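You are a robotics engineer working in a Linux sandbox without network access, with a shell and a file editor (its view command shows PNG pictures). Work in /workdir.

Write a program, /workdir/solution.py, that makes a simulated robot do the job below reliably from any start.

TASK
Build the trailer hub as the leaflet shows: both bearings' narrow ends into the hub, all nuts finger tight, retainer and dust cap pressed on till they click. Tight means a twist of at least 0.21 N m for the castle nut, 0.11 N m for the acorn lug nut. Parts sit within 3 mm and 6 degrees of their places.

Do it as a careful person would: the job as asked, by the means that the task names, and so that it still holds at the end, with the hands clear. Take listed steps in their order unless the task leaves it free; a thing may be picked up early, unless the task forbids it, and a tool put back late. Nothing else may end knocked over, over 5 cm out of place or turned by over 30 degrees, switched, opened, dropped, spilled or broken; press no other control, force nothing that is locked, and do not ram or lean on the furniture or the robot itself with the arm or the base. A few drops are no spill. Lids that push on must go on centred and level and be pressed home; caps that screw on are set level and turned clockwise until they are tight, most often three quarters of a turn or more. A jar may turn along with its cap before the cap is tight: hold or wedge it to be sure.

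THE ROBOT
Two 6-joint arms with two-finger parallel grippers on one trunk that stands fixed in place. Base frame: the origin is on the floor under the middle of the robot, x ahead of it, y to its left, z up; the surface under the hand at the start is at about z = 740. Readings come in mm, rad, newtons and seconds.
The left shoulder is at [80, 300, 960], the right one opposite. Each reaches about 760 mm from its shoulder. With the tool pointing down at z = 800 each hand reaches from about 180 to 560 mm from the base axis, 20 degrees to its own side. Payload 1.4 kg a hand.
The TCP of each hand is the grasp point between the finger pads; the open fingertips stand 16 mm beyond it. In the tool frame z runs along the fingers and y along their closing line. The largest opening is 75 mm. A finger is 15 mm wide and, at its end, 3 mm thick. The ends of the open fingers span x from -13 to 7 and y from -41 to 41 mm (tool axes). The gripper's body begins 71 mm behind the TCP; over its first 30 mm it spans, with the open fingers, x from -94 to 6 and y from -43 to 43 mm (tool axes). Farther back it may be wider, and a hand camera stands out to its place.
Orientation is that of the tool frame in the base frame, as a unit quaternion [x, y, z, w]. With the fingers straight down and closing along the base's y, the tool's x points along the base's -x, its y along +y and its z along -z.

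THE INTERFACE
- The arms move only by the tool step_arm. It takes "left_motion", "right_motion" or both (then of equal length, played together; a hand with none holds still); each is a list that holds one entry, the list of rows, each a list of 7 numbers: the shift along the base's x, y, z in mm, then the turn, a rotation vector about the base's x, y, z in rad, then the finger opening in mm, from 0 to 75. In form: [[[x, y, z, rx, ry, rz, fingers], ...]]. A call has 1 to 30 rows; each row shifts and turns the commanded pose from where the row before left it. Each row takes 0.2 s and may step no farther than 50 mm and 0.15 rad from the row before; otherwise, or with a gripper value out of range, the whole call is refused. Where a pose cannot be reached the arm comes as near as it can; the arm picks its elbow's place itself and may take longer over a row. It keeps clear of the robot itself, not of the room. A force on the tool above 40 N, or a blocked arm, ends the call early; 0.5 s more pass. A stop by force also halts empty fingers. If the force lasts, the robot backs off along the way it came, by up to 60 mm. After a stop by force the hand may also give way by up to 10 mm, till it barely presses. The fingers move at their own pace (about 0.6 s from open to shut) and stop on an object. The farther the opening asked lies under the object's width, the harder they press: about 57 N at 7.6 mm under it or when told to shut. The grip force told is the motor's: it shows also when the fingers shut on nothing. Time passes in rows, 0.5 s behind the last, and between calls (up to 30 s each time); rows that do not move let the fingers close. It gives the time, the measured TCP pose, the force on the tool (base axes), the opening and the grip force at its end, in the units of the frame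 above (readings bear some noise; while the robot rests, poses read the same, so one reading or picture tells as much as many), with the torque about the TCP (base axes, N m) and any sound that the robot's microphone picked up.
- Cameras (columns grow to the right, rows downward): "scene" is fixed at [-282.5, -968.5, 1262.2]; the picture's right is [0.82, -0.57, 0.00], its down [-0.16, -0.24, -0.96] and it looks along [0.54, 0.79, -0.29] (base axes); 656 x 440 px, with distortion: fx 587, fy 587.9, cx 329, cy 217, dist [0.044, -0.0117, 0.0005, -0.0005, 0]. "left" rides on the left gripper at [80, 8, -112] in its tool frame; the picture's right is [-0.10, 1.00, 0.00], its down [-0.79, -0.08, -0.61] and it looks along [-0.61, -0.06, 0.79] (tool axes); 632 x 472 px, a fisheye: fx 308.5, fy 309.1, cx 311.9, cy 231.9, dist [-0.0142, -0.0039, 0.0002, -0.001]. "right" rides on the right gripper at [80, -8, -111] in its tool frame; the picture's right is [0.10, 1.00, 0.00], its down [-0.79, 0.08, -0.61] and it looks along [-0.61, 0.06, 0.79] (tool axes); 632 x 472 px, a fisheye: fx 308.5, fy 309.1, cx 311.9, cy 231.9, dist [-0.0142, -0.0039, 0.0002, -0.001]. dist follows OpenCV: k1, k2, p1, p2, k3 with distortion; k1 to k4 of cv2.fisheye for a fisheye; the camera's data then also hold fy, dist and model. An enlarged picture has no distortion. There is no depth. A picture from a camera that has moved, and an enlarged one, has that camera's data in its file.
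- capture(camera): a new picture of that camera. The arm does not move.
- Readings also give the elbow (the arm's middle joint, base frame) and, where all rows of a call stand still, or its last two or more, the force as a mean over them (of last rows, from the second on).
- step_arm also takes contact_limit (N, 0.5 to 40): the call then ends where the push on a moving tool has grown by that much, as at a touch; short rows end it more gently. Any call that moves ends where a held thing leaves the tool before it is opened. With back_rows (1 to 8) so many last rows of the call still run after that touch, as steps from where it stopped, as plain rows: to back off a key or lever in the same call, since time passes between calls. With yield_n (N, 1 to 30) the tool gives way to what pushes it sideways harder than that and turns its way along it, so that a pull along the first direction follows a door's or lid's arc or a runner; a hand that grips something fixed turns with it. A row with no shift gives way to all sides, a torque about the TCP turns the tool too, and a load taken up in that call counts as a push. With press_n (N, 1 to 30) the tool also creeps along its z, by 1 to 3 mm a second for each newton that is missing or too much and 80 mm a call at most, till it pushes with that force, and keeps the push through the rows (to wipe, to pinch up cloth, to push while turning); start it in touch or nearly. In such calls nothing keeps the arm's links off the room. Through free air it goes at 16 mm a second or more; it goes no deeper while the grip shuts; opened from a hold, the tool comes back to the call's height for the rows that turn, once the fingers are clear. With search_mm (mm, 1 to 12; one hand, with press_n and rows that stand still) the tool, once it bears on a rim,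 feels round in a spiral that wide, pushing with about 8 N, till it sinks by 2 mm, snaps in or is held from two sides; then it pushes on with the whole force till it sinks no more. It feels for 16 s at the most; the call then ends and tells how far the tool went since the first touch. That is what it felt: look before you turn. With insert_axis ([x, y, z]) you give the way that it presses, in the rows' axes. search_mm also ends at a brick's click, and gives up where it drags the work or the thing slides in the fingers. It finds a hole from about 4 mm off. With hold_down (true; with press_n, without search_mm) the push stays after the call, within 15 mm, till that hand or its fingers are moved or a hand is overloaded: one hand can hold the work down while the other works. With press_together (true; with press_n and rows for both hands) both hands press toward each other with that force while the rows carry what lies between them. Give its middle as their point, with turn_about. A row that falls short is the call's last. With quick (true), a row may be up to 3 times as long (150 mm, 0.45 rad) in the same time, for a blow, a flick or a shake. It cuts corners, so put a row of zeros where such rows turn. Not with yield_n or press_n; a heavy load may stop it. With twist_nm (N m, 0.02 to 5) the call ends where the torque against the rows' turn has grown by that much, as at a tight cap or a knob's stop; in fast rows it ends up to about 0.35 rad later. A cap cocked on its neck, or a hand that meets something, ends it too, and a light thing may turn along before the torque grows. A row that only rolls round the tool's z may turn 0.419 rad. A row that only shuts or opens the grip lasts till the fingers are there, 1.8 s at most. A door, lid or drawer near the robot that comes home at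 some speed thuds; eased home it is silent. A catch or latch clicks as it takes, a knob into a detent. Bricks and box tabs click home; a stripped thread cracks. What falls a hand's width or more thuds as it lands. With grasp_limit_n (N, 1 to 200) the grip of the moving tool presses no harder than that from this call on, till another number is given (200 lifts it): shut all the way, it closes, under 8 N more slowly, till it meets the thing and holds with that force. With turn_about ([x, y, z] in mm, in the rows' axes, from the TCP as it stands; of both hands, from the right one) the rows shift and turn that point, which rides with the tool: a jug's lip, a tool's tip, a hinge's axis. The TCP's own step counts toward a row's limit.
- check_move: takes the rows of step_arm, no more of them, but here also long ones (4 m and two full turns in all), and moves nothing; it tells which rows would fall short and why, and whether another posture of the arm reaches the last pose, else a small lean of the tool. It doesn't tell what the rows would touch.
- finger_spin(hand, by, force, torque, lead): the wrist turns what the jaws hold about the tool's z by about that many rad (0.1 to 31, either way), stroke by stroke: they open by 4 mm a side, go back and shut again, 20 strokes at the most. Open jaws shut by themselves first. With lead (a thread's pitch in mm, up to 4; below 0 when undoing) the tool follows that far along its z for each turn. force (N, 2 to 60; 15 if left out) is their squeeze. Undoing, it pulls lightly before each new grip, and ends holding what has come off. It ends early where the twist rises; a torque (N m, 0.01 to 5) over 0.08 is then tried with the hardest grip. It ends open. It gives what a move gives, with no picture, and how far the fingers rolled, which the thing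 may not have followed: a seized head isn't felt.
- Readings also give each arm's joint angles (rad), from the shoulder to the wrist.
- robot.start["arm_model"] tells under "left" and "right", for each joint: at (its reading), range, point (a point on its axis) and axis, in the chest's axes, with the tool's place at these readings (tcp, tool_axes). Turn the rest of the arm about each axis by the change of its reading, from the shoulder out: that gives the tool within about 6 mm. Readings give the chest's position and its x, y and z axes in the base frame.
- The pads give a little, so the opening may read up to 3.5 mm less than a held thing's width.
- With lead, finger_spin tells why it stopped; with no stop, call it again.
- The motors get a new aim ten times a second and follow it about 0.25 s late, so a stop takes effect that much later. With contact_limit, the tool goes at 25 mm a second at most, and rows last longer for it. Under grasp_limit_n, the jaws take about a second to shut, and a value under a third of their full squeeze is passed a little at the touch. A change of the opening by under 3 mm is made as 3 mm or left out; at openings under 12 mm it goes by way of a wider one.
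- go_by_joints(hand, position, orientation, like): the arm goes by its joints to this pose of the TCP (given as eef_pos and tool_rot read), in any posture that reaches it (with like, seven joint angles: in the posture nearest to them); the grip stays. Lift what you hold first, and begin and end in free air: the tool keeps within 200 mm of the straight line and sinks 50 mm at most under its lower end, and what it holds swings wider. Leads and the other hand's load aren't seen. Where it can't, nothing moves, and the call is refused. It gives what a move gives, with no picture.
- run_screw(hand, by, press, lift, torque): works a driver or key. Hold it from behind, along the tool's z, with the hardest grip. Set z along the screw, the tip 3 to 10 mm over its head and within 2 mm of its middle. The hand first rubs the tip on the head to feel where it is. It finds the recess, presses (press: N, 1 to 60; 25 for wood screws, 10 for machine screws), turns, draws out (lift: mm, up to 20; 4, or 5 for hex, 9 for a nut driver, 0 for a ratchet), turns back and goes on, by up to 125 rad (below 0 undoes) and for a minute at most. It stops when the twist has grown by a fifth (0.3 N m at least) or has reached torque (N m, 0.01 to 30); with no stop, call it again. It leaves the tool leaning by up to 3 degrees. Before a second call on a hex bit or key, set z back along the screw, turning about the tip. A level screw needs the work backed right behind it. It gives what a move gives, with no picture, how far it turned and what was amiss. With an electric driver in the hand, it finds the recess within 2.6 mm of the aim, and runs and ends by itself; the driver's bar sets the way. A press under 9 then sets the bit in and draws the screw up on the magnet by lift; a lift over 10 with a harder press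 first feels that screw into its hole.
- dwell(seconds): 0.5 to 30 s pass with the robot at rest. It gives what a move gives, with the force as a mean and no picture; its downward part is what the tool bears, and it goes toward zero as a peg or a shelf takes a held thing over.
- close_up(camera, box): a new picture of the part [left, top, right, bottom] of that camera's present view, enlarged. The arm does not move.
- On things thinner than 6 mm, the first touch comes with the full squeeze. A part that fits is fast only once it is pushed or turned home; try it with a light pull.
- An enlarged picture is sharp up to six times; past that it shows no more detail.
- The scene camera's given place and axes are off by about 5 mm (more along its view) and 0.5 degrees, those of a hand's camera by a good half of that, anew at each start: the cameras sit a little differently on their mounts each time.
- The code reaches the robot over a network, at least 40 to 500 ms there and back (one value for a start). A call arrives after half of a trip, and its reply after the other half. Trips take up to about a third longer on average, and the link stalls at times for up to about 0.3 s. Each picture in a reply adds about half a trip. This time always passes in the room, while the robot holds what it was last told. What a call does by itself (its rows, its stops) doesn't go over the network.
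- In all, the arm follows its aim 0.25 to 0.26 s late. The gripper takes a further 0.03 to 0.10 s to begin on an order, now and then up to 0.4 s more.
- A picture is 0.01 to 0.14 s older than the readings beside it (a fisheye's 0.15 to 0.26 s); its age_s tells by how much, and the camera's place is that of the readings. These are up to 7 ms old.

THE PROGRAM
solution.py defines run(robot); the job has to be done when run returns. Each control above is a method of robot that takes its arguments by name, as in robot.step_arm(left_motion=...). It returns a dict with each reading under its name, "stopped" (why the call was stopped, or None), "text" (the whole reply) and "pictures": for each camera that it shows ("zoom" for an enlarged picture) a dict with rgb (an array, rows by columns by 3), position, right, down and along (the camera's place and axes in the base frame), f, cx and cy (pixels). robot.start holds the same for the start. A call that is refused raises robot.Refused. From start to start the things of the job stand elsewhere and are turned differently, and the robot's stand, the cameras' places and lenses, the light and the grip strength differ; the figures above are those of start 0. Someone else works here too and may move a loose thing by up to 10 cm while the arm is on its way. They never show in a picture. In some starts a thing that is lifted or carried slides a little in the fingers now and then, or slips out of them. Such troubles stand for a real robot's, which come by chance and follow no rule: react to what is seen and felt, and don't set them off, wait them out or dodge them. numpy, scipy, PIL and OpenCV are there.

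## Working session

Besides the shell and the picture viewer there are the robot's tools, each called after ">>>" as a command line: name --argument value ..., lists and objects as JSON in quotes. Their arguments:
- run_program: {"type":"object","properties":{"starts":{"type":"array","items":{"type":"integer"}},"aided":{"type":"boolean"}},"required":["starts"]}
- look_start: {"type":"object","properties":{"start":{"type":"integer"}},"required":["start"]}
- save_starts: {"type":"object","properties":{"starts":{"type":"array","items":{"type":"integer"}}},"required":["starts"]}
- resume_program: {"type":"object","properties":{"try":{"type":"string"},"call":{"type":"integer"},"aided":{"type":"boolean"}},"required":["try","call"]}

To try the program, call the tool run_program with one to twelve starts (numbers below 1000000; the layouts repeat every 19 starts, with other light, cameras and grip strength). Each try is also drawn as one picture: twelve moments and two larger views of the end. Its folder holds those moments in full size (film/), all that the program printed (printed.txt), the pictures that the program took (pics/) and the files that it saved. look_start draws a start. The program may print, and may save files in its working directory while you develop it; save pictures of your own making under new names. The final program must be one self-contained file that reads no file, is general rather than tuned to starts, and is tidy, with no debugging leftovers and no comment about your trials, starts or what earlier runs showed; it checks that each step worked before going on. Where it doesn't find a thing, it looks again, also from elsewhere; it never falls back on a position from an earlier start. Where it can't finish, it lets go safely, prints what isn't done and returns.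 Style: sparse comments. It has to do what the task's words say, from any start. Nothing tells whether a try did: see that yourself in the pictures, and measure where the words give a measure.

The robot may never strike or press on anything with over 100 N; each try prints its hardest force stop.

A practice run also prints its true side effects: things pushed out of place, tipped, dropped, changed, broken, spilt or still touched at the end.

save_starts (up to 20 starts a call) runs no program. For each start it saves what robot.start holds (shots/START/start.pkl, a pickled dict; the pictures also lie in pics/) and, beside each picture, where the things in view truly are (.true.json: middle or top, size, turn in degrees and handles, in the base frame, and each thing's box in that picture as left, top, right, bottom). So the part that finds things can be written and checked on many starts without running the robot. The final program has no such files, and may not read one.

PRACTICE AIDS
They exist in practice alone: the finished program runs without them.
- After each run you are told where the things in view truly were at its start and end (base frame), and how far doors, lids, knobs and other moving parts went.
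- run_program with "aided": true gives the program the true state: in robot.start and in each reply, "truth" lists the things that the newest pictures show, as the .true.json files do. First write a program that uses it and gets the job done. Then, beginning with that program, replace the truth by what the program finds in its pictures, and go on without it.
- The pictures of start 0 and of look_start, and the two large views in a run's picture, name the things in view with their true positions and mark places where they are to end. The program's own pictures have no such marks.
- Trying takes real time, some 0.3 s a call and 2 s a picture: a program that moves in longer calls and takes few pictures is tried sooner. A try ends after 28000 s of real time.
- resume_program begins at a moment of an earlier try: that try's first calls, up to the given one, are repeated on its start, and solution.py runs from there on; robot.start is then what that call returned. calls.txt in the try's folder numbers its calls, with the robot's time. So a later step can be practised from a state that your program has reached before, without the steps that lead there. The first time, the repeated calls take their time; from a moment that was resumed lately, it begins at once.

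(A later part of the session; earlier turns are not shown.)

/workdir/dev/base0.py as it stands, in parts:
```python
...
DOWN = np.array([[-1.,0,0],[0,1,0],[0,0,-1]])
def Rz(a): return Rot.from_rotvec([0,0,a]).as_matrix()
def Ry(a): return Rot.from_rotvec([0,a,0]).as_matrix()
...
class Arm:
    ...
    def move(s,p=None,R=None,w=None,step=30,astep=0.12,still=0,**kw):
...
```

```bash
cd /workdir; head -c 2500 runs/003_start0/printed.txt; ls runs/003_start0/pics; cat > dev/mont.py <<'E'
import sys, cv2, numpy as np
out=sys.argv[1]; cols=int(sys.argv[2]); sc=float(sys.argv[3]); fs=sys.argv[4:]
ims=[]
for f in fs:
    im=cv2.imread(f)
    im=cv2.resize(im,None,fx=sc,fy=sc,interpolation=cv2.INTER_AREA if sc<1 else cv2.INTER_CUBIC)
    lab='/'.join([f.split('/')[-3] if len(f.split('/'))>2 else '',f.split('/')[-1][:-4]])
    cv2.putText(im,lab,(3,12),0,0.4,(0,255,255),1)
    ims.append(im)
h=max(i.shape[0] for i in ims); w=max(i.shape[1] for i in ims)
rows=(len(ims)+cols-1)//cols
M=np.zeros((rows*h,cols*w,3),np.uint8)
for k,i in enumerate(ims): M[k//cols*h:k//cols*h+i.shape[0],k%cols*w:k%cols*w+i.shape[1]]=i
cv2.imwrite(out,M)
E
python3 dev/mont.py /tmp/m.png 2 1 runs/003_start0/pics/00[1-9]*left.png
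```

```text
left t 1.7 cmd [ 400.  250. 1000.] err [ 6.4  1.8 -7.1] rerr [-0.24 -1.26 -0.57] F [-0.6, -0.1, -1.7] T [0.04, -0.07, -0.03] w 75.0 None []
time_s: 1.7
left_eef_pos: [406.4, 251.8, 992.9]
left_tool_rot: [0.012, 1.0, -0.005, 0.015]
left_ft_force: [-0.6, -0.1, -1.7]
left_ft_torque: [0.04, -0.07, -0.03]
left_gripper_width: 75.0
left_gripper_force: 0.1
left_joint angles: [0.122, 0.457, 0.0, 1.204, 1.449, 1.562, 0.098]
left_elbow: [194.9, 283.1, 1196.9]
right_eef_pos: [397.7, -304.9, 884.1]
right_tool_rot: [-0.002, 1.0, -0.006, 0.004]
right_ft_force: [0.4, 0.4, -1.2]
right_ft_torque: [0.02, 0.01, -0.02]
right_gripper_width: 75.0
right_gripper_force: 0.1
right_joint angles: [-0.007, 0.463, 0.0, 1.635, 1.035, 1.583, -0.01]
right_elbow: [197.9, -300.9, 1196.0]
left joints allow a turn about the tool's z of: [2.269, -1.92]
chest position: [0.1, -0.1, 959.8]
chest axes: [[1.0, 0.0, 0.0], [0.0, 1.0, 0.0], [0.0, 0.0, 1.0]]
dict_keys(['stopped', 'text', 'time_s', 'left_eef_pos', 'left_tool_rot', 'left_ft_force', 'left_ft_torque', 'left_gripper_width', 'left_gripper_force', 'left_joint angles', 'left_elbow', 'right_eef_pos', 'right_tool_rot', 'right_ft_force', 'right_ft_torque', 'right_gripper_width', 'right_gripper_force', 'right_joint angles', 'right_elbow', "left joints allow a turn about the tool's z of", 'chest position', 'chest axes', 'truth', 'pictures'])
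[{'name': 'hub grease seal', 'centre': [276.0, -129.0, 745.0], 'size': [50.0, 50.0, 10.0], 'yaw': -108.0, 'tilt': 0, 'foot_top_z': [740.0, 750.0]}, {'name': 'tapered hub bearing', 'centre': [454.0, -177.0, 757.0], 'size': [43.0, 43.0, 14.0], 'yaw': -34.0, 'tilt': 0, 'foot_top_z': [750.0, 764.0]}, {'name': 'alloy wheel hub', 'centre': [389.0, 363.0, 777.0], 'size': [142.0, 143.0, 75.0], 'yaw': 4.0, 'tilt': 0, 'foot_top_z': [740.0, 815.0]}, {'name': 'tapered hub bearing', 'centre': [350.0, -230.0, 757.0], 'size': [43.0, 43.0, 14.0], 'yaw': -90.0, 'tilt': 180, 'foot_top_z': [750.0, 764.0]}, {'name': 'spindle washer', 'centre': [435.0, -240.0, 759.0], 'size': [37.0, 37.0, 3.0], 'yaw': -90.0, 'tilt': 0, 'foot_top_z': [758.0, 761.0]}, {'name': 'castle nut', 'centre': [515.0, 171.0, 754.0], 'size': [33.0, 29.0, 16.0], 'yaw': -21.0, 'tilt': 27, 'foot_top_z': [737.0, 771.0]}, {'name': 'nut retainer', 'centre': [519.0, 88.0, 754.0], 'size': [40.0, 40.0, 14.0], 'yaw': 88.0, 'tilt': 22, 'foot_top_z': [740.0, 768.0]}, {'name': 'hub dust cap', 'centre': [280.0, 187.0, 758.0], 'size': [55.0, 55.0, 36.0], 'yaw': -99.0, 'tilt': 000_left.json
000_left.png
000_right.json
000_right.png
000_scene.json
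000_scene.png
003_left.json
003_left.png
006_left.json
006_left.png
008_left.json
008_left.png
009_zoom.json
009_zoom.png
011_left.json
011_left.png
```

View /tmp/m.png

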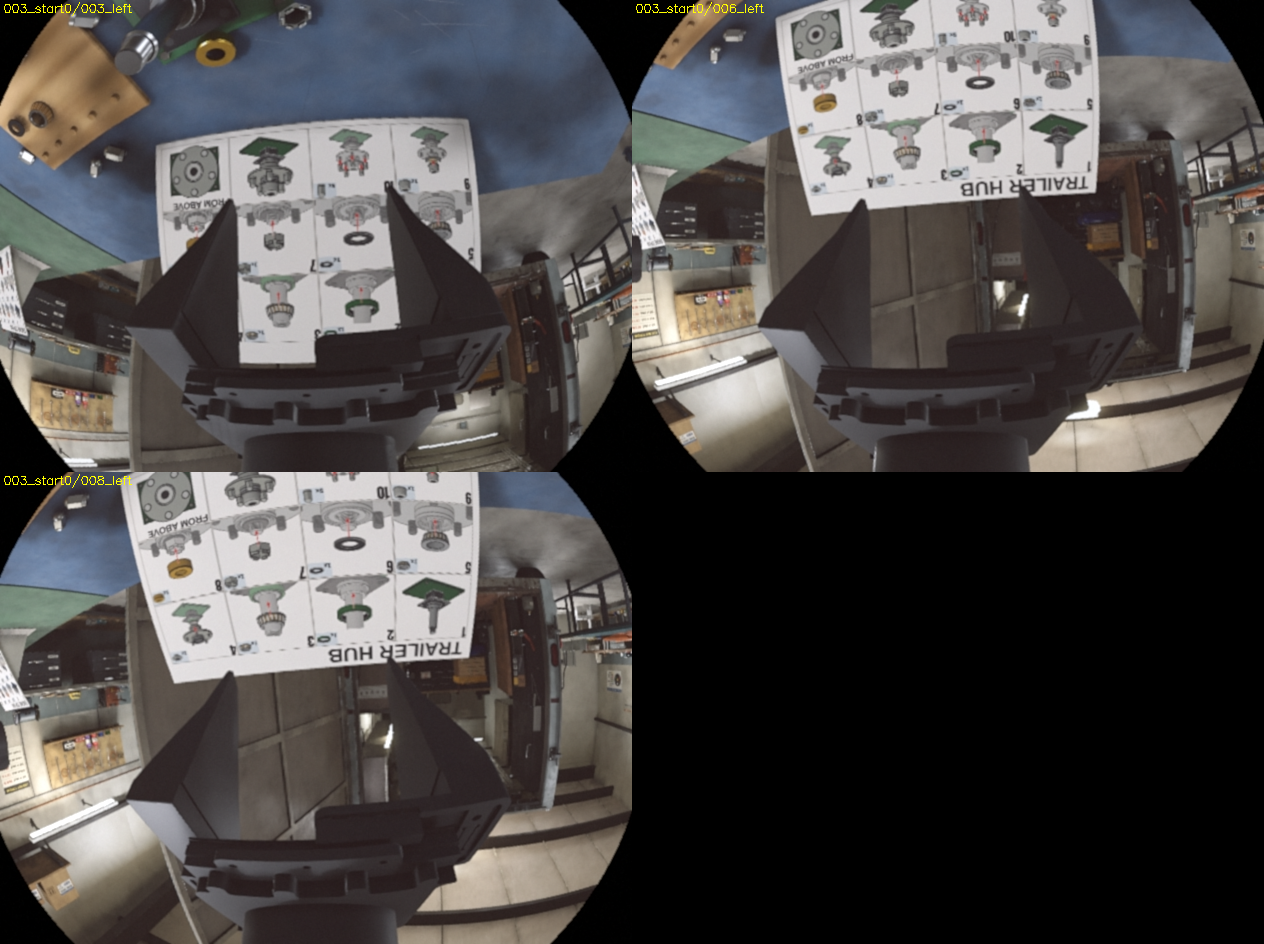

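```bash
cd /workdir; cat >> dev/base0.py <<'E'
def proj(c,P):
    d=np.asarray(P,float)-c['position']; x,y,z=d@c['right'],d@c['down'],d@c['along']
    if c.get('model')=='fisheye':
        r=np.hypot(x,y); th=np.arctan2(r,z); k=c['dist']; t=th*(1+k[0]*th**2+k[1]*th**4+k[2]*th**6+k[3]*th**8)
        return np.array([c['cx']+c['f']*t*x/r,c['cy']+c['fy']*t*y/r])
    return np.array([c['cx']+c['f']*x/z,c['cy']+c['f']*y/z])
def zoom(robot,cam,c,P,h):
    u,v=proj(c,P); W,H=(656,440) if cam=='scene' else (632,472)
    return robot.close_up(camera=cam,box=[int(max(0,u-h)),int(max(0,v-h)),int(min(W,u+h)),int(min(H,v+h))])
E
cat dev/base0.py > solution.py; cat >> solution.py <<'E'
def run(robot):
    L=Arm(robot,'left'); R=Arm(robot,'right')
    r=L.move([400,250,1000])
    L.move([540,170,1060],Rz(-0.25)@Ry(-0.7)@DOWN,still=3)
    r=robot.capture(camera='left')
    for y in (10,110):
      for x in (140,250,350):
        r=robot.close_up(camera='left',box=[x,y,x+140,y+130])
    L.move([440,170,930],DOWN,still=3)
    c=robot.capture(camera='left')['pictures']['left']
    for P,h in (([445,85,790],110),([515,171,754],45),([519,88,754],45),([389,363,777],90)):
        zoom(robot,'left',c,P,h)
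    c=robot.capture(camera='right')['pictures']['right']
    for P,h in (([454,-177,757],45),([350,-230,757],45),([435,-240,759],45),([369,-117,760],45),([488,-303,750],45)):
        zoom(robot,'right',c,P,h)
    c=robot.capture(camera='scene')['pictures']['scene']
    for P,h in (([445,85,790],50),([400,-200,757],50),([389,363,777],40)):
        zoom(robot,'scene',c,P,h)
E
```

```text
(no output)
```

>>> run_program --starts '[0]'

```text
start 0: the program ran to its end; ended at 14 s after 25 calls; force stops 0; side effects: none; picture: runs/004_start0/film.png
truly, at the start (base frame, mm): hub grease seal middle [276.0, -129.0, 745.0], turned -108.0 degrees; tapered hub bearing middle [454.0, -177.0, 757.0], turned -34.0 degrees; alloy wheel hub middle [389.0, 363.0, 777.0], turned 4.0 degrees; tapered hub bearing middle [350.0, -230.0, 757.0], turned -90.0 degrees; spindle washer middle [435.0, -240.0, 759.0], turned -90.0 degrees; castle nut middle [515.0, 171.0, 754.0], turned -21.0 degrees; nut retainer middle [519.0, 88.0, 754.0], turned 88.0 degrees; hub dust cap middle [280.0, 187.0, 758.0], turned -99.0 degrees; acorn lug nut middle [585.0, -192.0, 750.0], turned -145.0 degrees; acorn lug nut middle [582.0, -135.0, 750.0], turned 133.0 degrees; acorn lug nut middle [406.0, -10.0, 752.0], turned 123.0 degrees; acorn lug nut middle [369.0, -117.0, 760.0], turned 5.0 degrees; acorn lug nut middle [488.0, -303.0, 750.0], turned 100.0 degrees; hub parts board middle [425.0, -155.0, 749.0], turned -90.0 degrees; leaflet middle [753.0, 110.0, 873.0], turned -104.0 degrees
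truly, at the end (base frame, mm): hub grease seal middle [276.0, -129.0, 745.0], turned -108.0 degrees; tapered hub bearing middle [454.0, -177.0, 757.0], turned -34.0 degrees; alloy wheel hub middle [389.0, 363.0, 777.0], turned 4.0 degrees; tapered hub bearing middle [350.0, -230.0, 757.0], turned -90.0 degrees; spindle washer middle [435.0, -240.0, 759.0], turned -90.0 degrees; castle nut middle [515.0, 171.0, 754.0], turned -21.0 degrees; nut retainer middle [519.0, 88.0, 754.0], turned 88.0 degrees; hub dust cap middle [280.0, 187.0, 758.0], turned -99.0 degrees; acorn lug nut middle [585.0, -192.0, 750.0], turned -145.0 degrees; acorn lug nut middle [582.0, -135.0, 750.0], turned 133.0 degrees; acorn lug nut middle [406.0, -10.0, 752.0], turned 123.0 degrees; acorn lug nut middle [369.0, -117.0, 760.0], turned 5.0 degrees; acorn lug nut middle [488.0, -303.0, 750.0], turned 100.0 degrees; hub parts board middle [425.0, -155.0, 749.0], turned -90.0 degrees; leaflet middle [753.0, 110.0, 873.0], turned -104.0 degrees
left t 1.7 cmd [ 400.  250. 1000.] err [ 6.4  1.8 -7.1] rerr [-0.24 -1.26 -0.57] F [-0.6, -0.1, -1.7] T [0.04, -0.07, -0.03] w 75.0 None []
left t 4.4 cmd [ 540.  170. 1060.] err [-3.8  3.4 -3.5] rerr [-0.31  1.67  0.31] F [0.0, -0.1, -0.5] T [-0.03, 0.08, 0.01] w 75.0 None []
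left t 9.1 cmd [440. 170. 930.] err [6.3 1.2 8.7] rerr [ 0.   -2.06 -0.46] F [-0.6, 1.2, 0.0] T [0.03, -0.04, -0.04] w 75.0 None []
```

```bash
cd /workdir; ls runs/004_start0/pics/*.png; python3 - <<'E'
import cv2,glob,numpy as np
fs=sorted(glob.glob('runs/004_start0/pics/*zoom.png'))
ims=[cv2.rotate(cv2.imread(f),cv2.ROTATE_180) for f in fs[:6]]
print([i.shape for i in ims])
ims=[cv2.resize(i,(600,560)) for i in ims]
cv2.imwrite('/tmp/m.png',np.vstack([np.hstack(ims[5:2:-1]),np.hstack(ims[2::-1])]))
E
python3 dev/mont.py /tmp/m2.png 4 0.75 $(ls runs/004_start0/pics/*zoom.png | tail -12)
```

```text
runs/004_start0/pics/000_left.png
runs/004_start0/pics/000_right.png
runs/004_start0/pics/000_scene.png
runs/004_start0/pics/003_left.png
runs/004_start0/pics/004_zoom.png
runs/004_start0/pics/005_zoom.png
runs/004_start0/pics/007_zoom.png
runs/004_start0/pics/008_zoom.png
runs/004_start0/pics/009_zoom.png
runs/004_start0/pics/010_zoom.png
runs/004_start0/pics/012_left.png
runs/004_start0/pics/013_zoom.png
runs/004_start0/pics/014_zoom.png
runs/004_start0/pics/015_zoom.png
runs/004_start0/pics/017_zoom.png
runs/004_start0/pics/018_right.png
runs/004_start0/pics/019_zoom.png
runs/004_start0/pics/020_zoom.png
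runs/004_start0/pics/021_zoom.png
runs/004_start0/pics/022_zoom.png
runs/004_start0/pics/023_zoom.png
runs/004_start0/pics/024_scene.png
runs/004_start0/pics/025_zoom.png
runs/004_start0/pics/026_zoom.png
runs/004_start0/pics/027_zoom.png
[(632, 632, 3), (632, 632, 3), (632, 632, 3), (632, 632, 3), (632, 632, 3), (632, 632, 3)]
```

View /tmp/m.png

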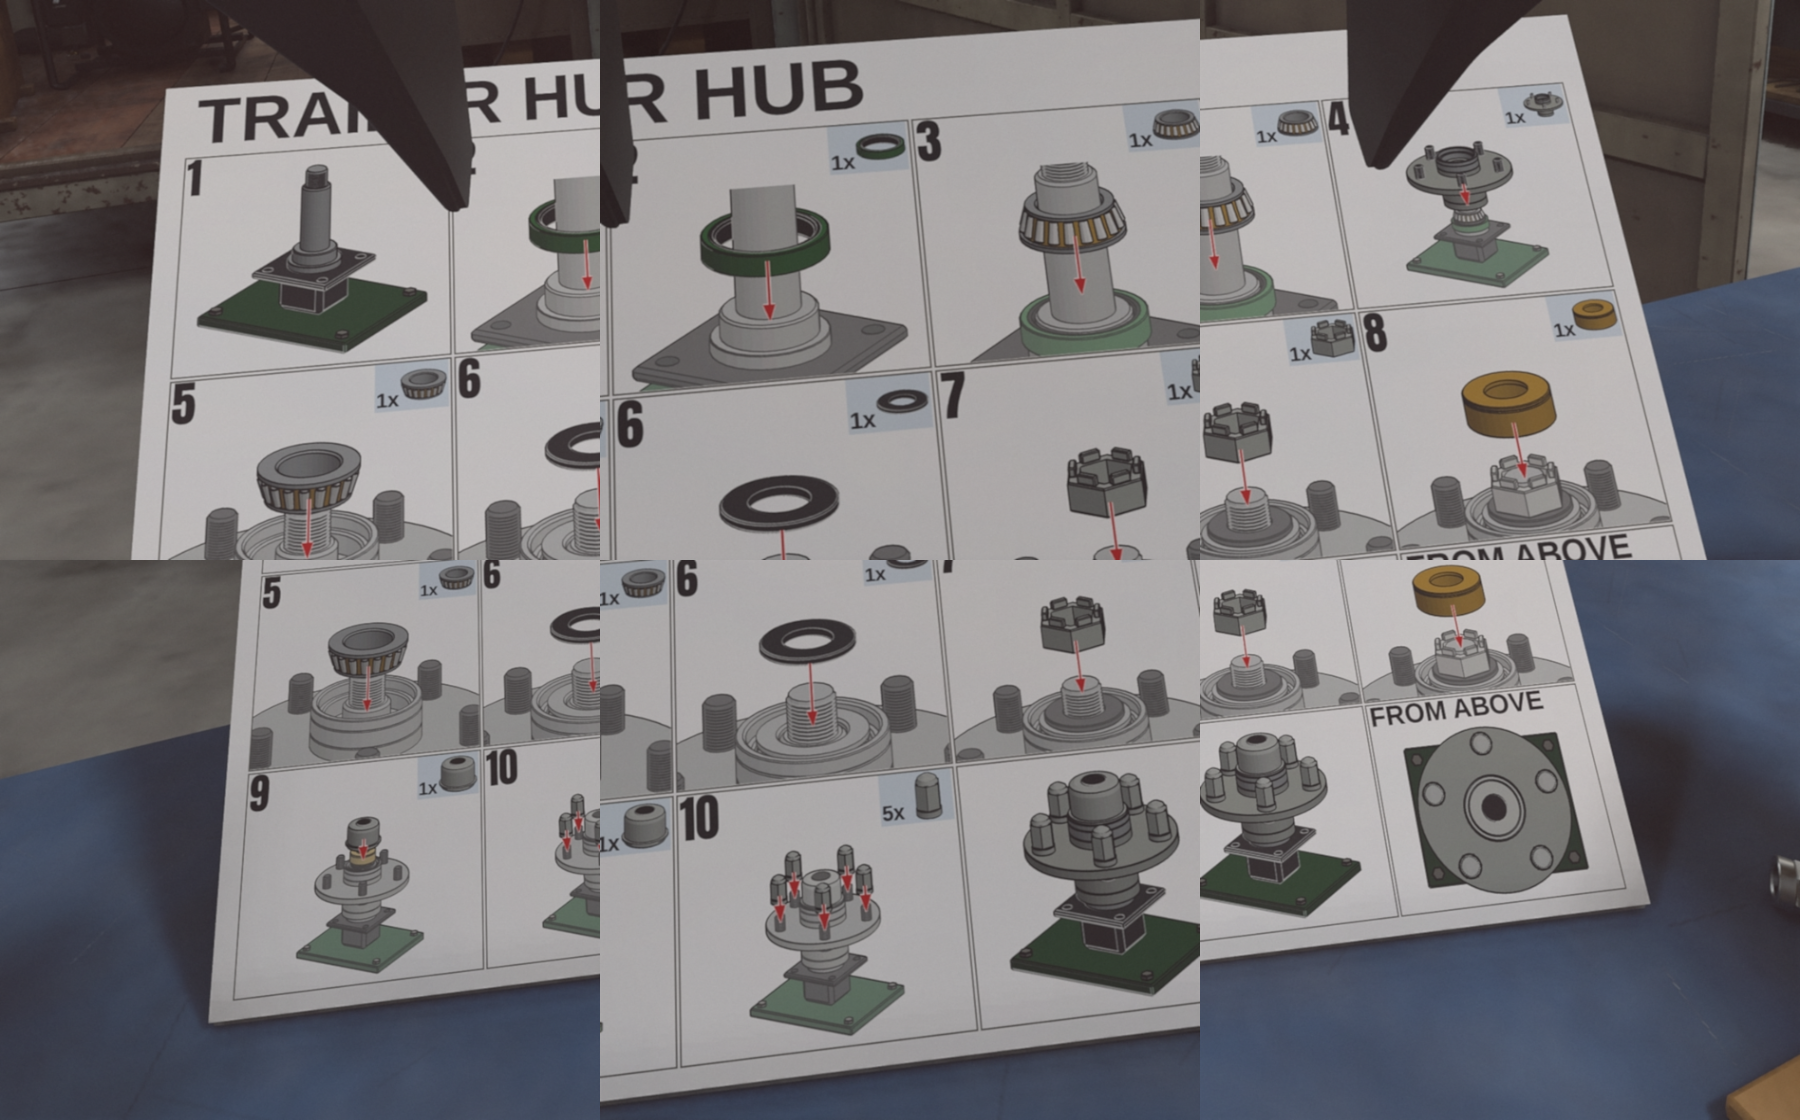

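View /tmp/m2.png

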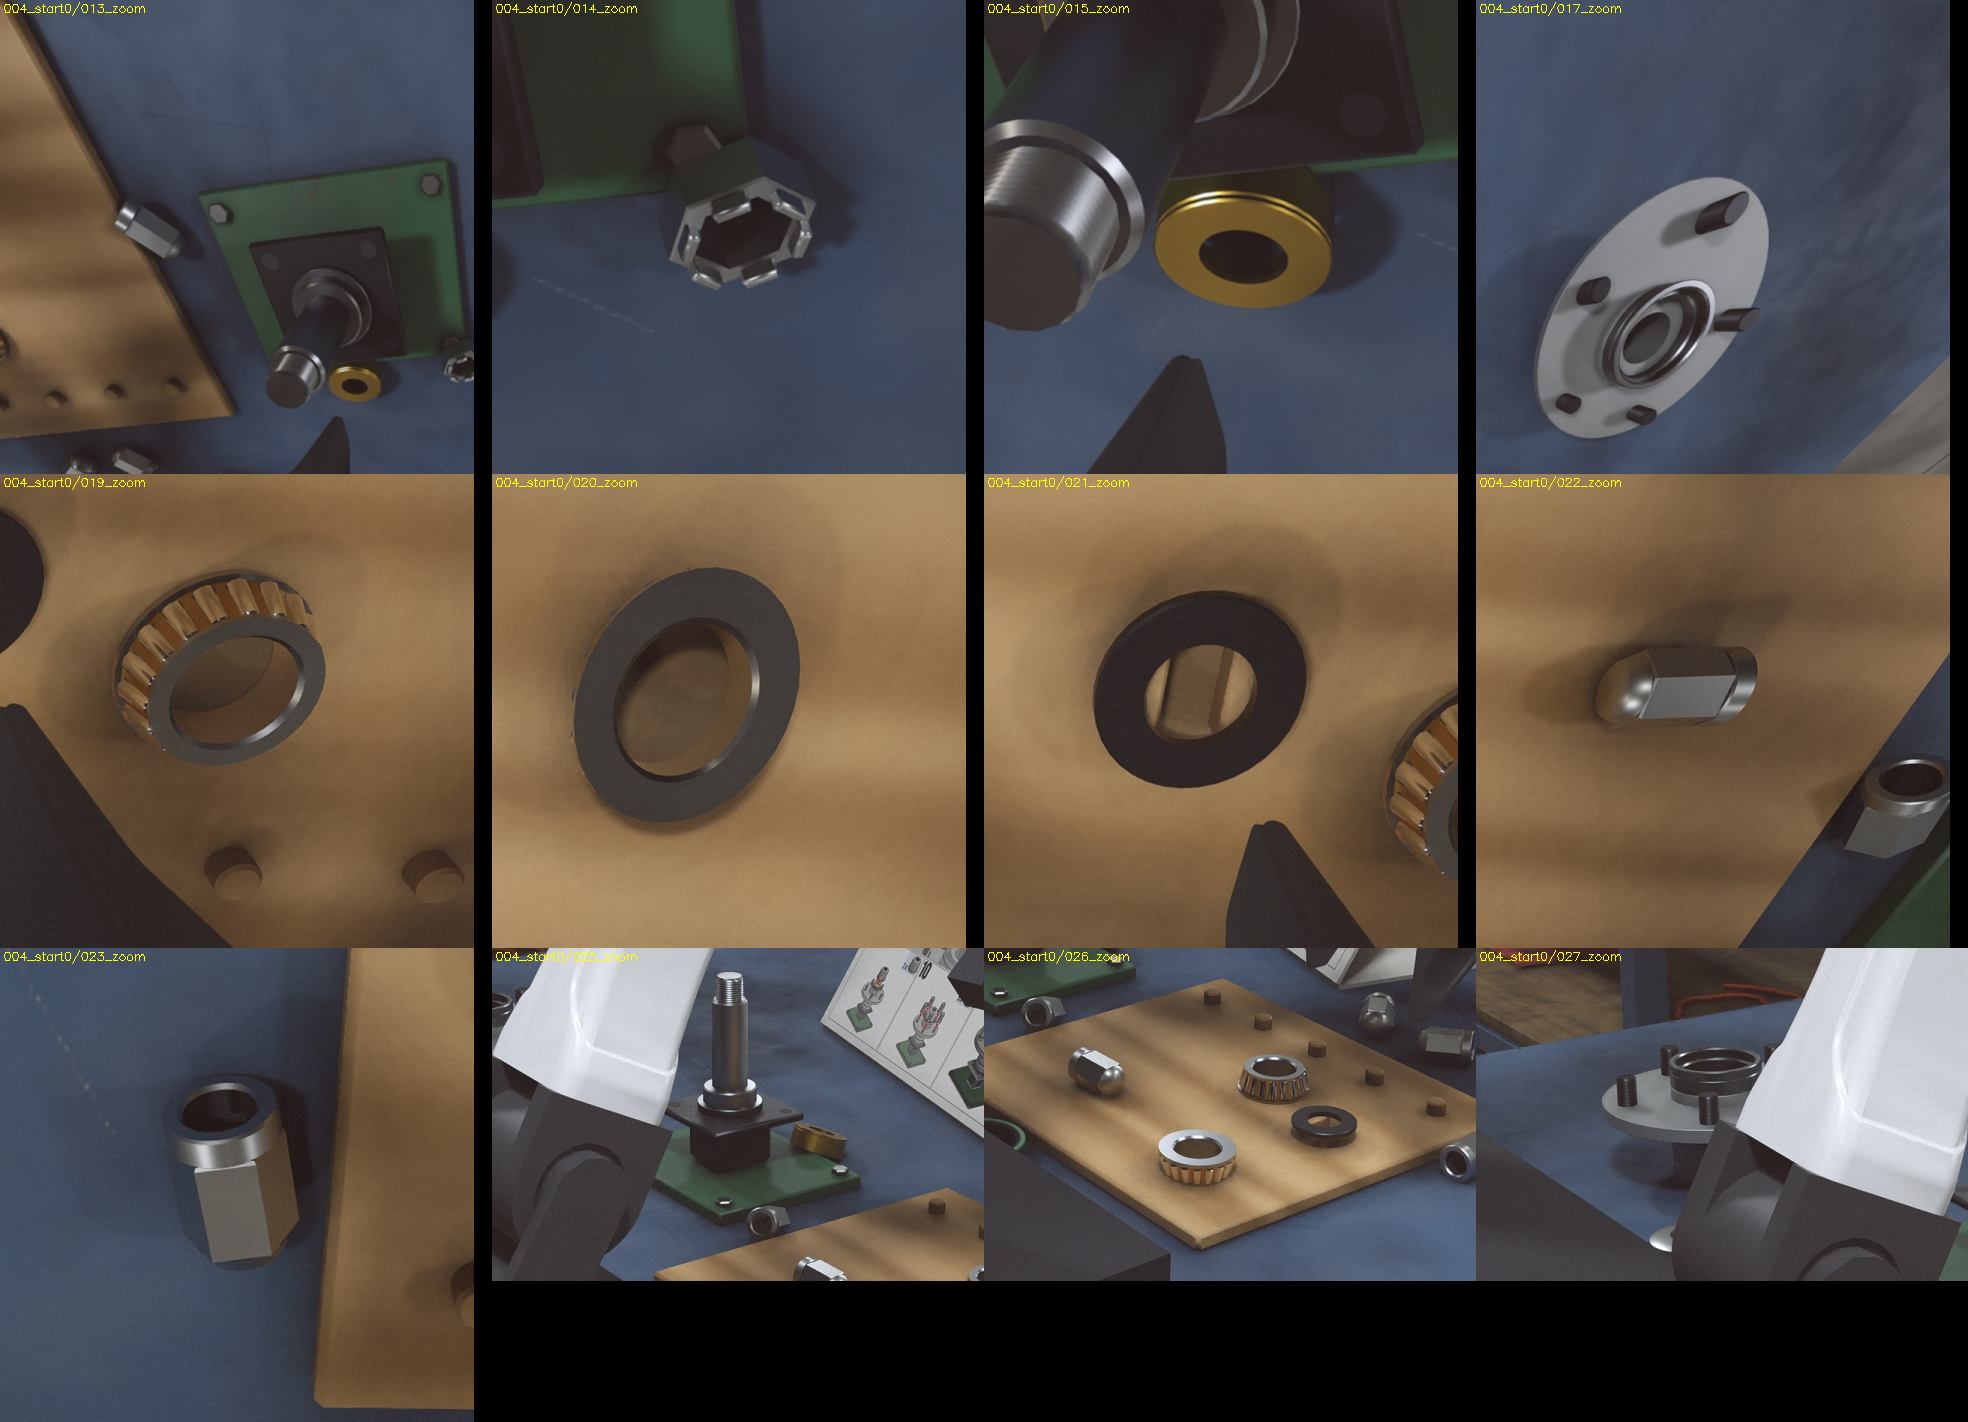

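```bash
cd /workdir; python3 dev/mont.py /tmp/m.png 4 0.75 $(for s in 1 2 3 4 5 6 7 8 9 10 11 12; do echo shots/$s/pics/000_scene.png; done); python3 dev/mont.py /tmp/m2.png 4 0.75 $(for s in 1 2 4 5 8 9 12 16; do echo shots/$s/pics/000_right.png shots/$s/pics/000_left.png; done)
```

```text
(no output)
```

View /tmp/m.png

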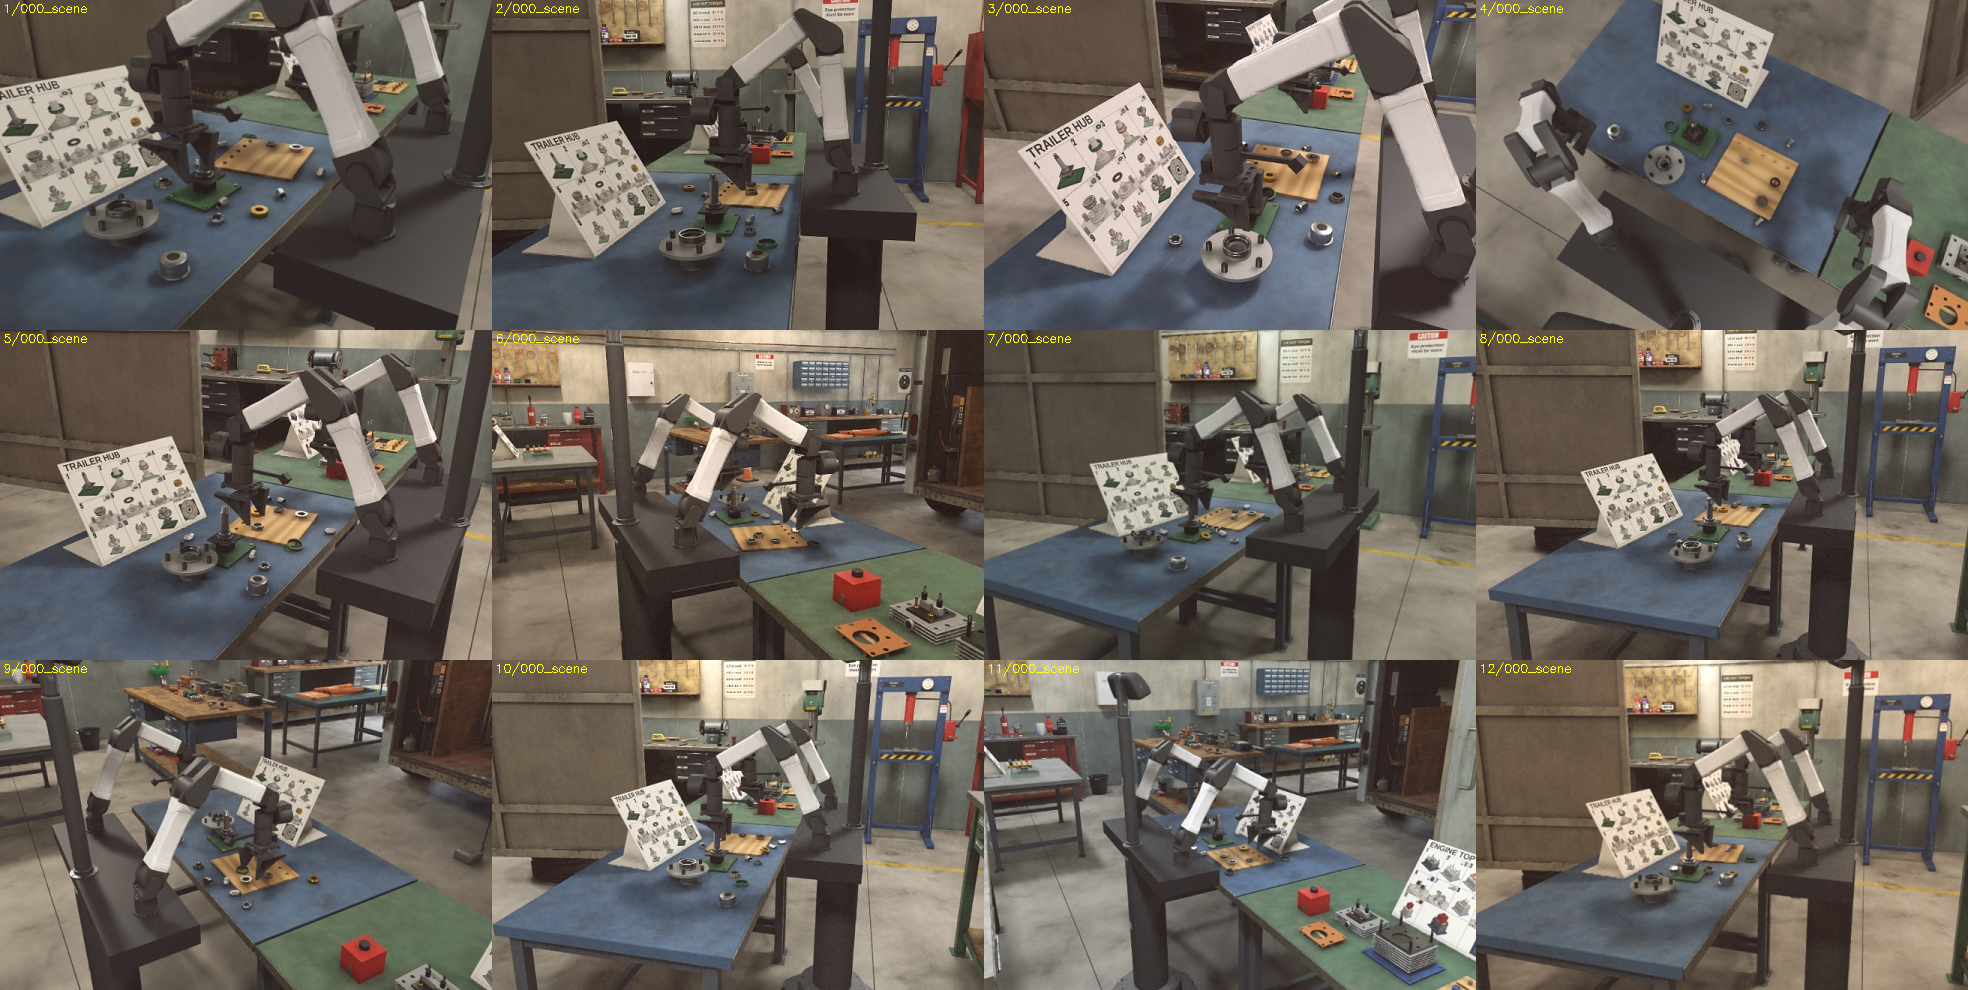

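View /tmp/m2.png

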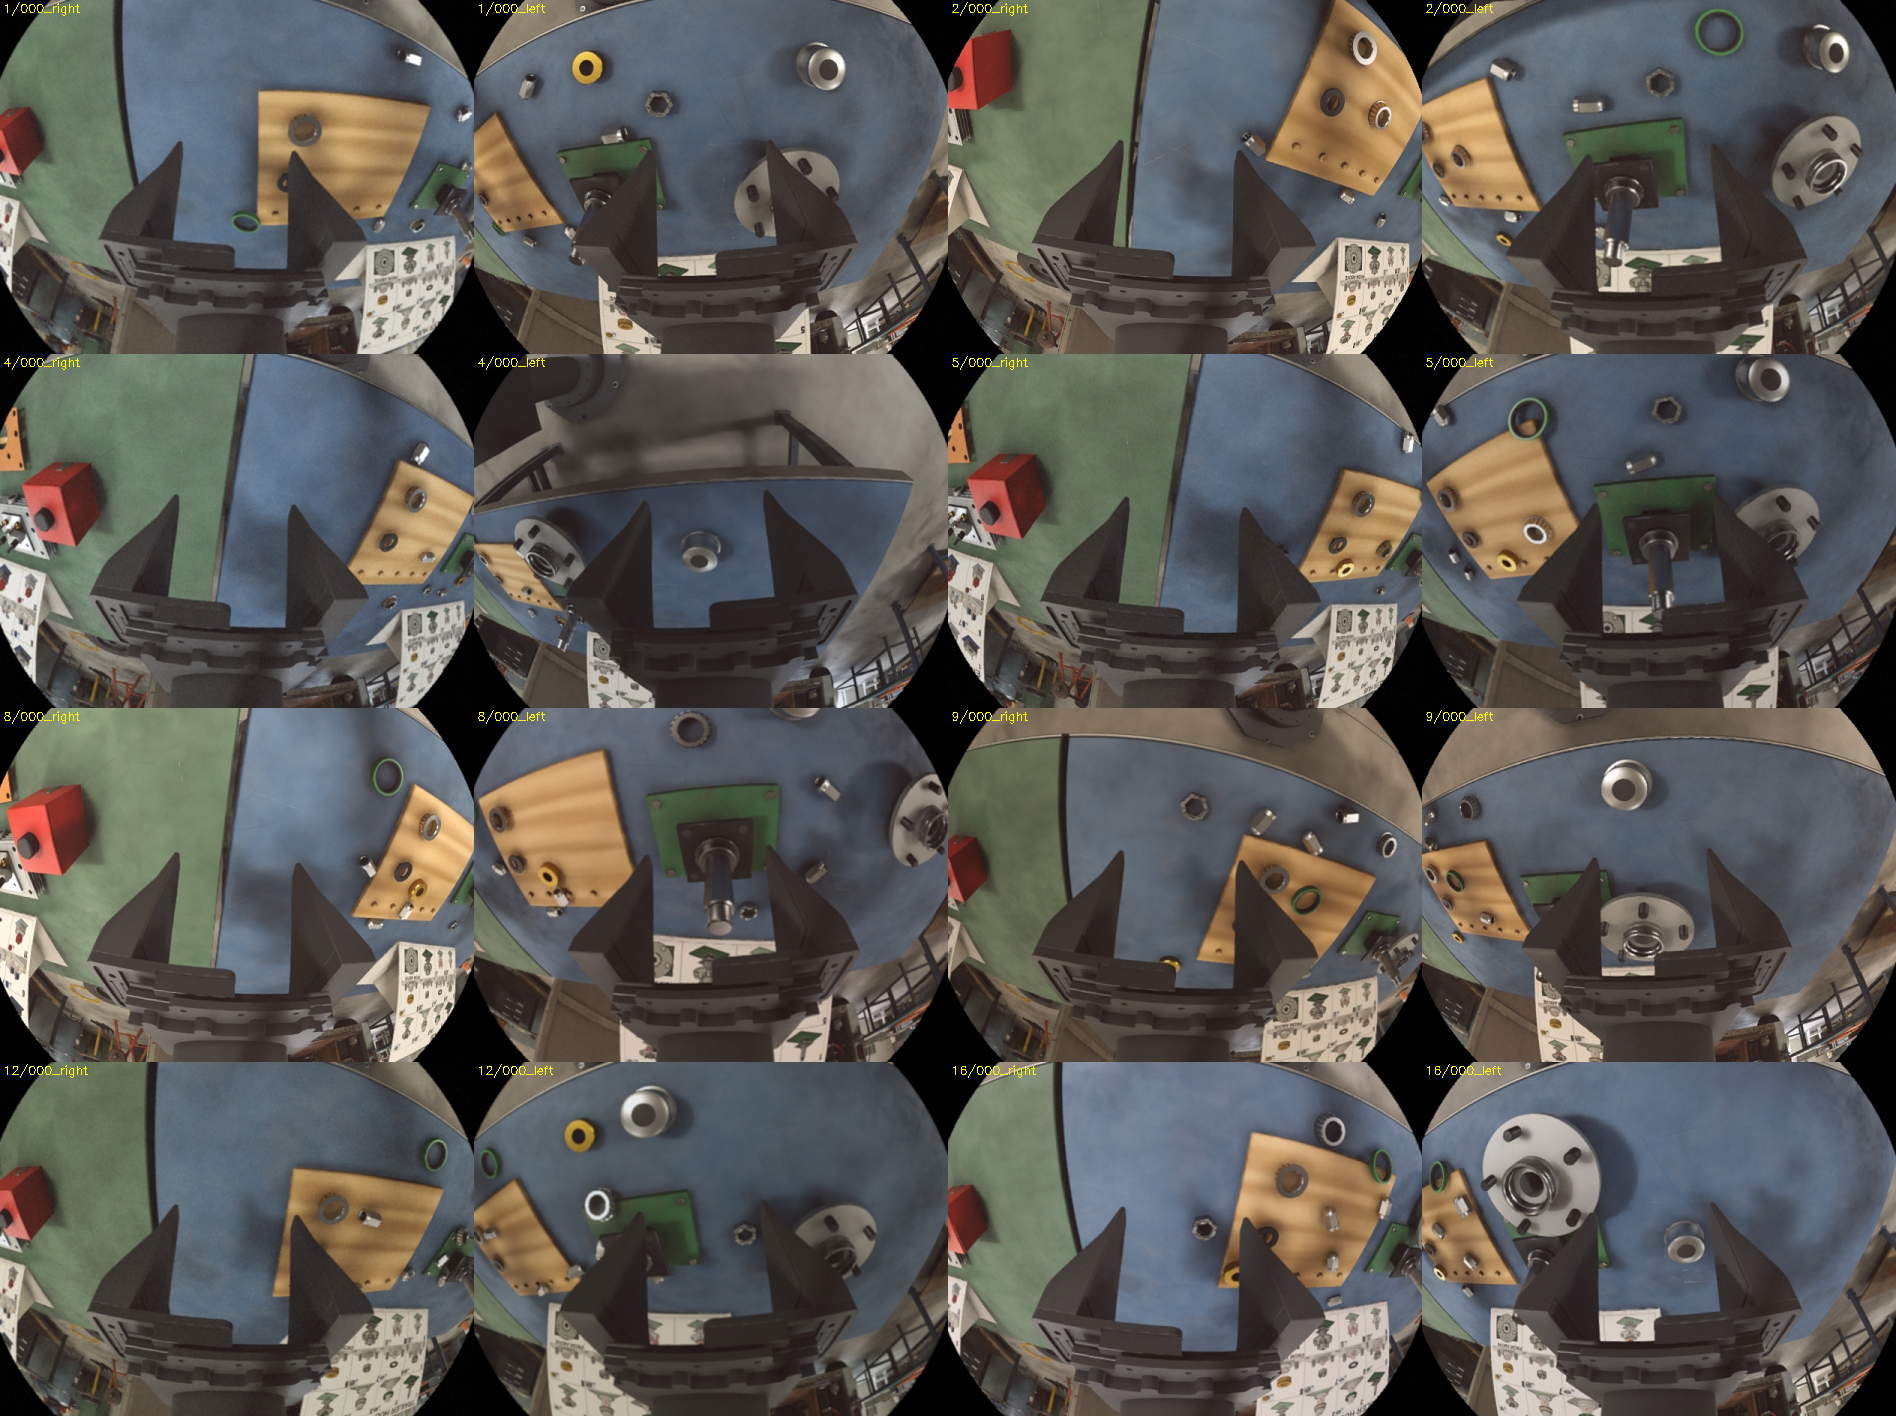

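```bash
cd /workdir; python3 - <<'E'
import pickle, numpy as np
np.set_printoptions(precision=2, suppress=True, linewidth=200)
for s in range(19):
    d=pickle.load(open(f'shots/{s}/start.pkl','rb'))
    print(s,d['left_eef_pos'],d['left_tool_rot'],d['right_eef_pos'],d['chest position'],d['arm_model']['left']['point'][0], d['pictures']['left']['f'],d['pictures']['left']['rgb'].shape,d['pictures']['scene']['position'])
    from scipy.spatial.transform import Rotation as Rot
    o=''
    for h in ('left','right'):
        R=Rot.from_quat(d[h+'_tool_rot']).as_matrix(); c=d['pictures'][h]
        o+=f"     {R.T@(c['position']-d[h+'_eef_pos'])} {R.T@c['along']}"
    print(o)
E
```

```text
0 [398.1, 297.5, 884.0] [0.007, 1.0, -0.003, 0.004] [397.7, -304.6, 884.1] [0.1, -0.1, 959.8] [60.0, 300.0, -40.9] 308.5 (472, 632, 3) [-282.5 -968.5 1262.2]
     [  80.16    9.21 -110.2 ] [-0.61 -0.06  0.79]     [  81.14   -7.51 -111.67] [-0.61  0.06  0.79]
1 [397.6, 300.2, 884.2] [0.006, 1.0, 0.001, 0.003] [397.4, -304.7, 884.6] [0.1, 0.1, 959.9] [60.0, 300.0, -40.9] 308.5 (472, 632, 3) [ -67.   904.6 1213. ]
     [  78.84    8.27 -110.46] [-0.61 -0.06  0.79]     [  79.94   -6.67 -111.41] [-0.61  0.06  0.79]
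2 [304.9, 298.5, 883.0] [0.008, 1.0, -0.002, 0.002] [397.4, -301.9, 884.0] [0.1, -0.0, 960.0] [60.0, 300.0, -40.9] 308.5 (472, 632, 3) [ 139.5 1374.1 1162.2]
     [  81.29    7.35 -110.66] [-0.61 -0.06  0.79]     [  80.12   -8.79 -111.61] [-0.61  0.06  0.79]
3 [397.7, 304.6, 884.7] [0.002, 1.0, 0.005, 0.004] [396.7, -299.5, 883.8] [0.0, -0.1, 960.1] [60.0, 300.0, -40.9] 308.5 (472, 632, 3) [ 226.1  871.9 1328.1]
     [  80.24    6.18 -110.59] [-0.61 -0.06  0.79]     [  80.3    -8.81 -110.33] [-0.61  0.06  0.79]
4 [225.7, 611.6, 878.7] [-0.004, 1.0, -0.002, -0.007] [398.0, -303.9, 884.2] [0.1, 0.1, 960.0] [60.0, 300.0, -40.9] 308.5 (472, 632, 3) [ 130.6  -26.2 1895.1]
     [  78.59    7.98 -110.24] [-0.61 -0.06  0.79]     [  80.02   -6.73 -111.69] [-0.61  0.06  0.79]
5 [397.4, 301.7, 883.7] [0.002, 1.0, -0.003, 0.003] [397.6, -300.2, 884.0] [0.0, 0.0, 960.1] [60.0, 300.0, -40.9] 308.5 (472, 632, 3) [-154.2 1241.2 1355.5]
     [  81.27    7.41 -110.34] [-0.61 -0.06  0.79]     [  79.98   -9.07 -111.65] [-0.61  0.06  0.79]
6 [397.7, 301.9, 884.1] [0.004, 1.0, 0.003, 0.004] [397.4, -300.5, 884.0] [-0.1, -0.0, 960.1] [60.0, 300.0, -40.9] 308.5 (472, 632, 3) [ -289.2 -1414.3  1261.2]
     [  81.09    9.11 -110.3 ] [-0.61 -0.06  0.79]     [  80.99   -8.48 -111.5 ] [-0.61  0.06  0.79]
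7 [392.5, 299.9, 886.5] [0.009, 1.0, 0.004, -0.008] [397.6, -304.8, 883.7] [-0.2, 0.0, 960.0] [60.0, 300.0, -40.9] 308.5 (472, 632, 3) [-362.2 1551.1 1271.6]
     [  79.02    7.09 -110.99] [-0.61 -0.06  0.79]     [  79.32   -7.05 -111.57] [-0.61  0.06  0.79]
8 [397.3, 296.5, 885.0] [0.008, 1.0, -0.005, 0.004] [396.9, -304.0, 884.2] [-0.1, 0.0, 960.2] [60.0, 300.0, -40.9] 308.5 (472, 632, 3) [ -75.3 1808.3 1339.7]
     [  81.56    7.59 -110.44] [-0.61 -0.06  0.79]     [  80.7    -8.83 -111.74] [-0.61  0.06  0.79]
9 [397.7, 299.6, 883.8] [0.004, 1.0, -0.005, 0.003] [397.6, -300.3, 884.1] [0.0, 0.1, 960.2] [60.0, 300.0, -40.9] 308.5 (472, 632, 3) [ -207.  -1320.4  1605.3]
     [  81.51    7.84 -110.48] [-0.61 -0.06  0.79]     [  80.05   -8.65 -111.84] [-0.61  0.06  0.79]
10 [396.4, 300.0, 884.1] [0.004, 1.0, -0.002, 0.002] [397.7, -302.1, 884.5] [-0.0, 0.1, 959.8] [60.0, 300.0, -40.9] 308.5 (472, 632, 3) [ -30.3 1764.  1343.1]
     [  78.92    7.52 -110.85] [-0.61 -0.06  0.79]     [  79.75   -7.22 -111.54] [-0.61  0.06  0.79]
11 [397.2, 298.9, 883.9] [0.007, 1.0, 0.0, 0.003] [397.7, -299.5, 883.9] [-0.0, 0.1, 959.9] [60.0, 300.0, -40.9] 308.5 (472, 632, 3) [ -544.4 -1825.8  1529.4]
     [  80.44    6.97 -110.88] [-0.61 -0.06  0.79]     [  79.5    -8.54 -111.77] [-0.61  0.06  0.79]
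12 [396.8, 300.4, 883.9] [0.007, 1.0, 0.006, 0.003] [397.3, -301.3, 883.5] [-0.1, 0.1, 960.0] [60.0, 300.0, -40.9] 308.5 (472, 632, 3) [ -93.4 1648.6 1276.6]
     [  80.27    9.4  -110.87] [-0.61 -0.06  0.79]     [  81.21   -8.   -111.81] [-0.61  0.06  0.79]
13 [396.6, 304.3, 883.5] [0.001, 1.0, 0.004, 0.001] [397.4, -299.0, 884.3] [-0.0, -0.0, 960.0] [60.0, 300.0, -40.9] 308.5 (472, 632, 3) [  187.7 -1631.9  1251.7]
     [  80.7     8.62 -110.7 ] [-0.61 -0.06  0.79]     [  81.     -8.19 -111.4 ] [-0.61  0.06  0.79]
14 [398.2, 303.0, 884.3] [0.003, 1.0, 0.005, 0.004] [396.9, -299.7, 883.8] [0.1, 0.2, 960.0] [60.0, 300.0, -40.9] 308.5 (472, 632, 3) [  87.2 1266.1 1393. ]
     [  79.36    7.12 -110.47] [-0.61 -0.06  0.79]     [  79.29   -7.49 -111.64] [-0.61  0.06  0.79]
15 [397.6, 299.7, 889.7] [0.008, 1.0, 0.005, 0.005] [396.7, -301.2, 884.4] [0.0, -0.2, 960.0] [60.0, 300.0, -40.9] 308.5 (472, 632, 3) [ 353.2 -823.7 1182. ]
     [  80.5     6.51 -110.64] [-0.61 -0.06  0.79]     [  79.19   -8.69 -111.39] [-0.61  0.06  0.79]
16 [397.4, 305.2, 884.2] [0.001, 1.0, 0.007, 0.004] [396.9, -304.8, 884.2] [0.1, -0.2, 960.0] [60.0, 300.0, -40.9] 308.5 (472, 632, 3) [-166.7 1458.2 1417.7]
     [  81.43    8.08 -110.55] [-0.61 -0.06  0.79]     [  80.16   -8.9  -111.9 ] [-0.61  0.06  0.79]
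17 [397.4, 299.4, 883.8] [0.009, 1.0, 0.005, 0.003] [397.0, -304.1, 884.0] [0.1, -0.0, 959.8] [60.0, 300.0, -40.9] 308.5 (472, 632, 3) [-106.   790.3 1160.8]
     [  80.      8.76 -110.69] [-0.61 -0.06  0.79]     [  81.28   -7.49 -111.66] [-0.61  0.06  0.79]
18 [397.8, 300.6, 884.1] [0.004, 1.0, -0.004, 0.004] [396.6, -300.1, 883.6] [0.0, 0.0, 960.0] [60.0, 300.0, -40.9] 308.5 (472, 632, 3) [ 128.8  864.7 1517.1]
     [  81.18    7.47 -110.62] [-0.61 -0.06  0.79]     [  79.8    -8.9  -111.67] [-0.61  0.06  0.79]
```

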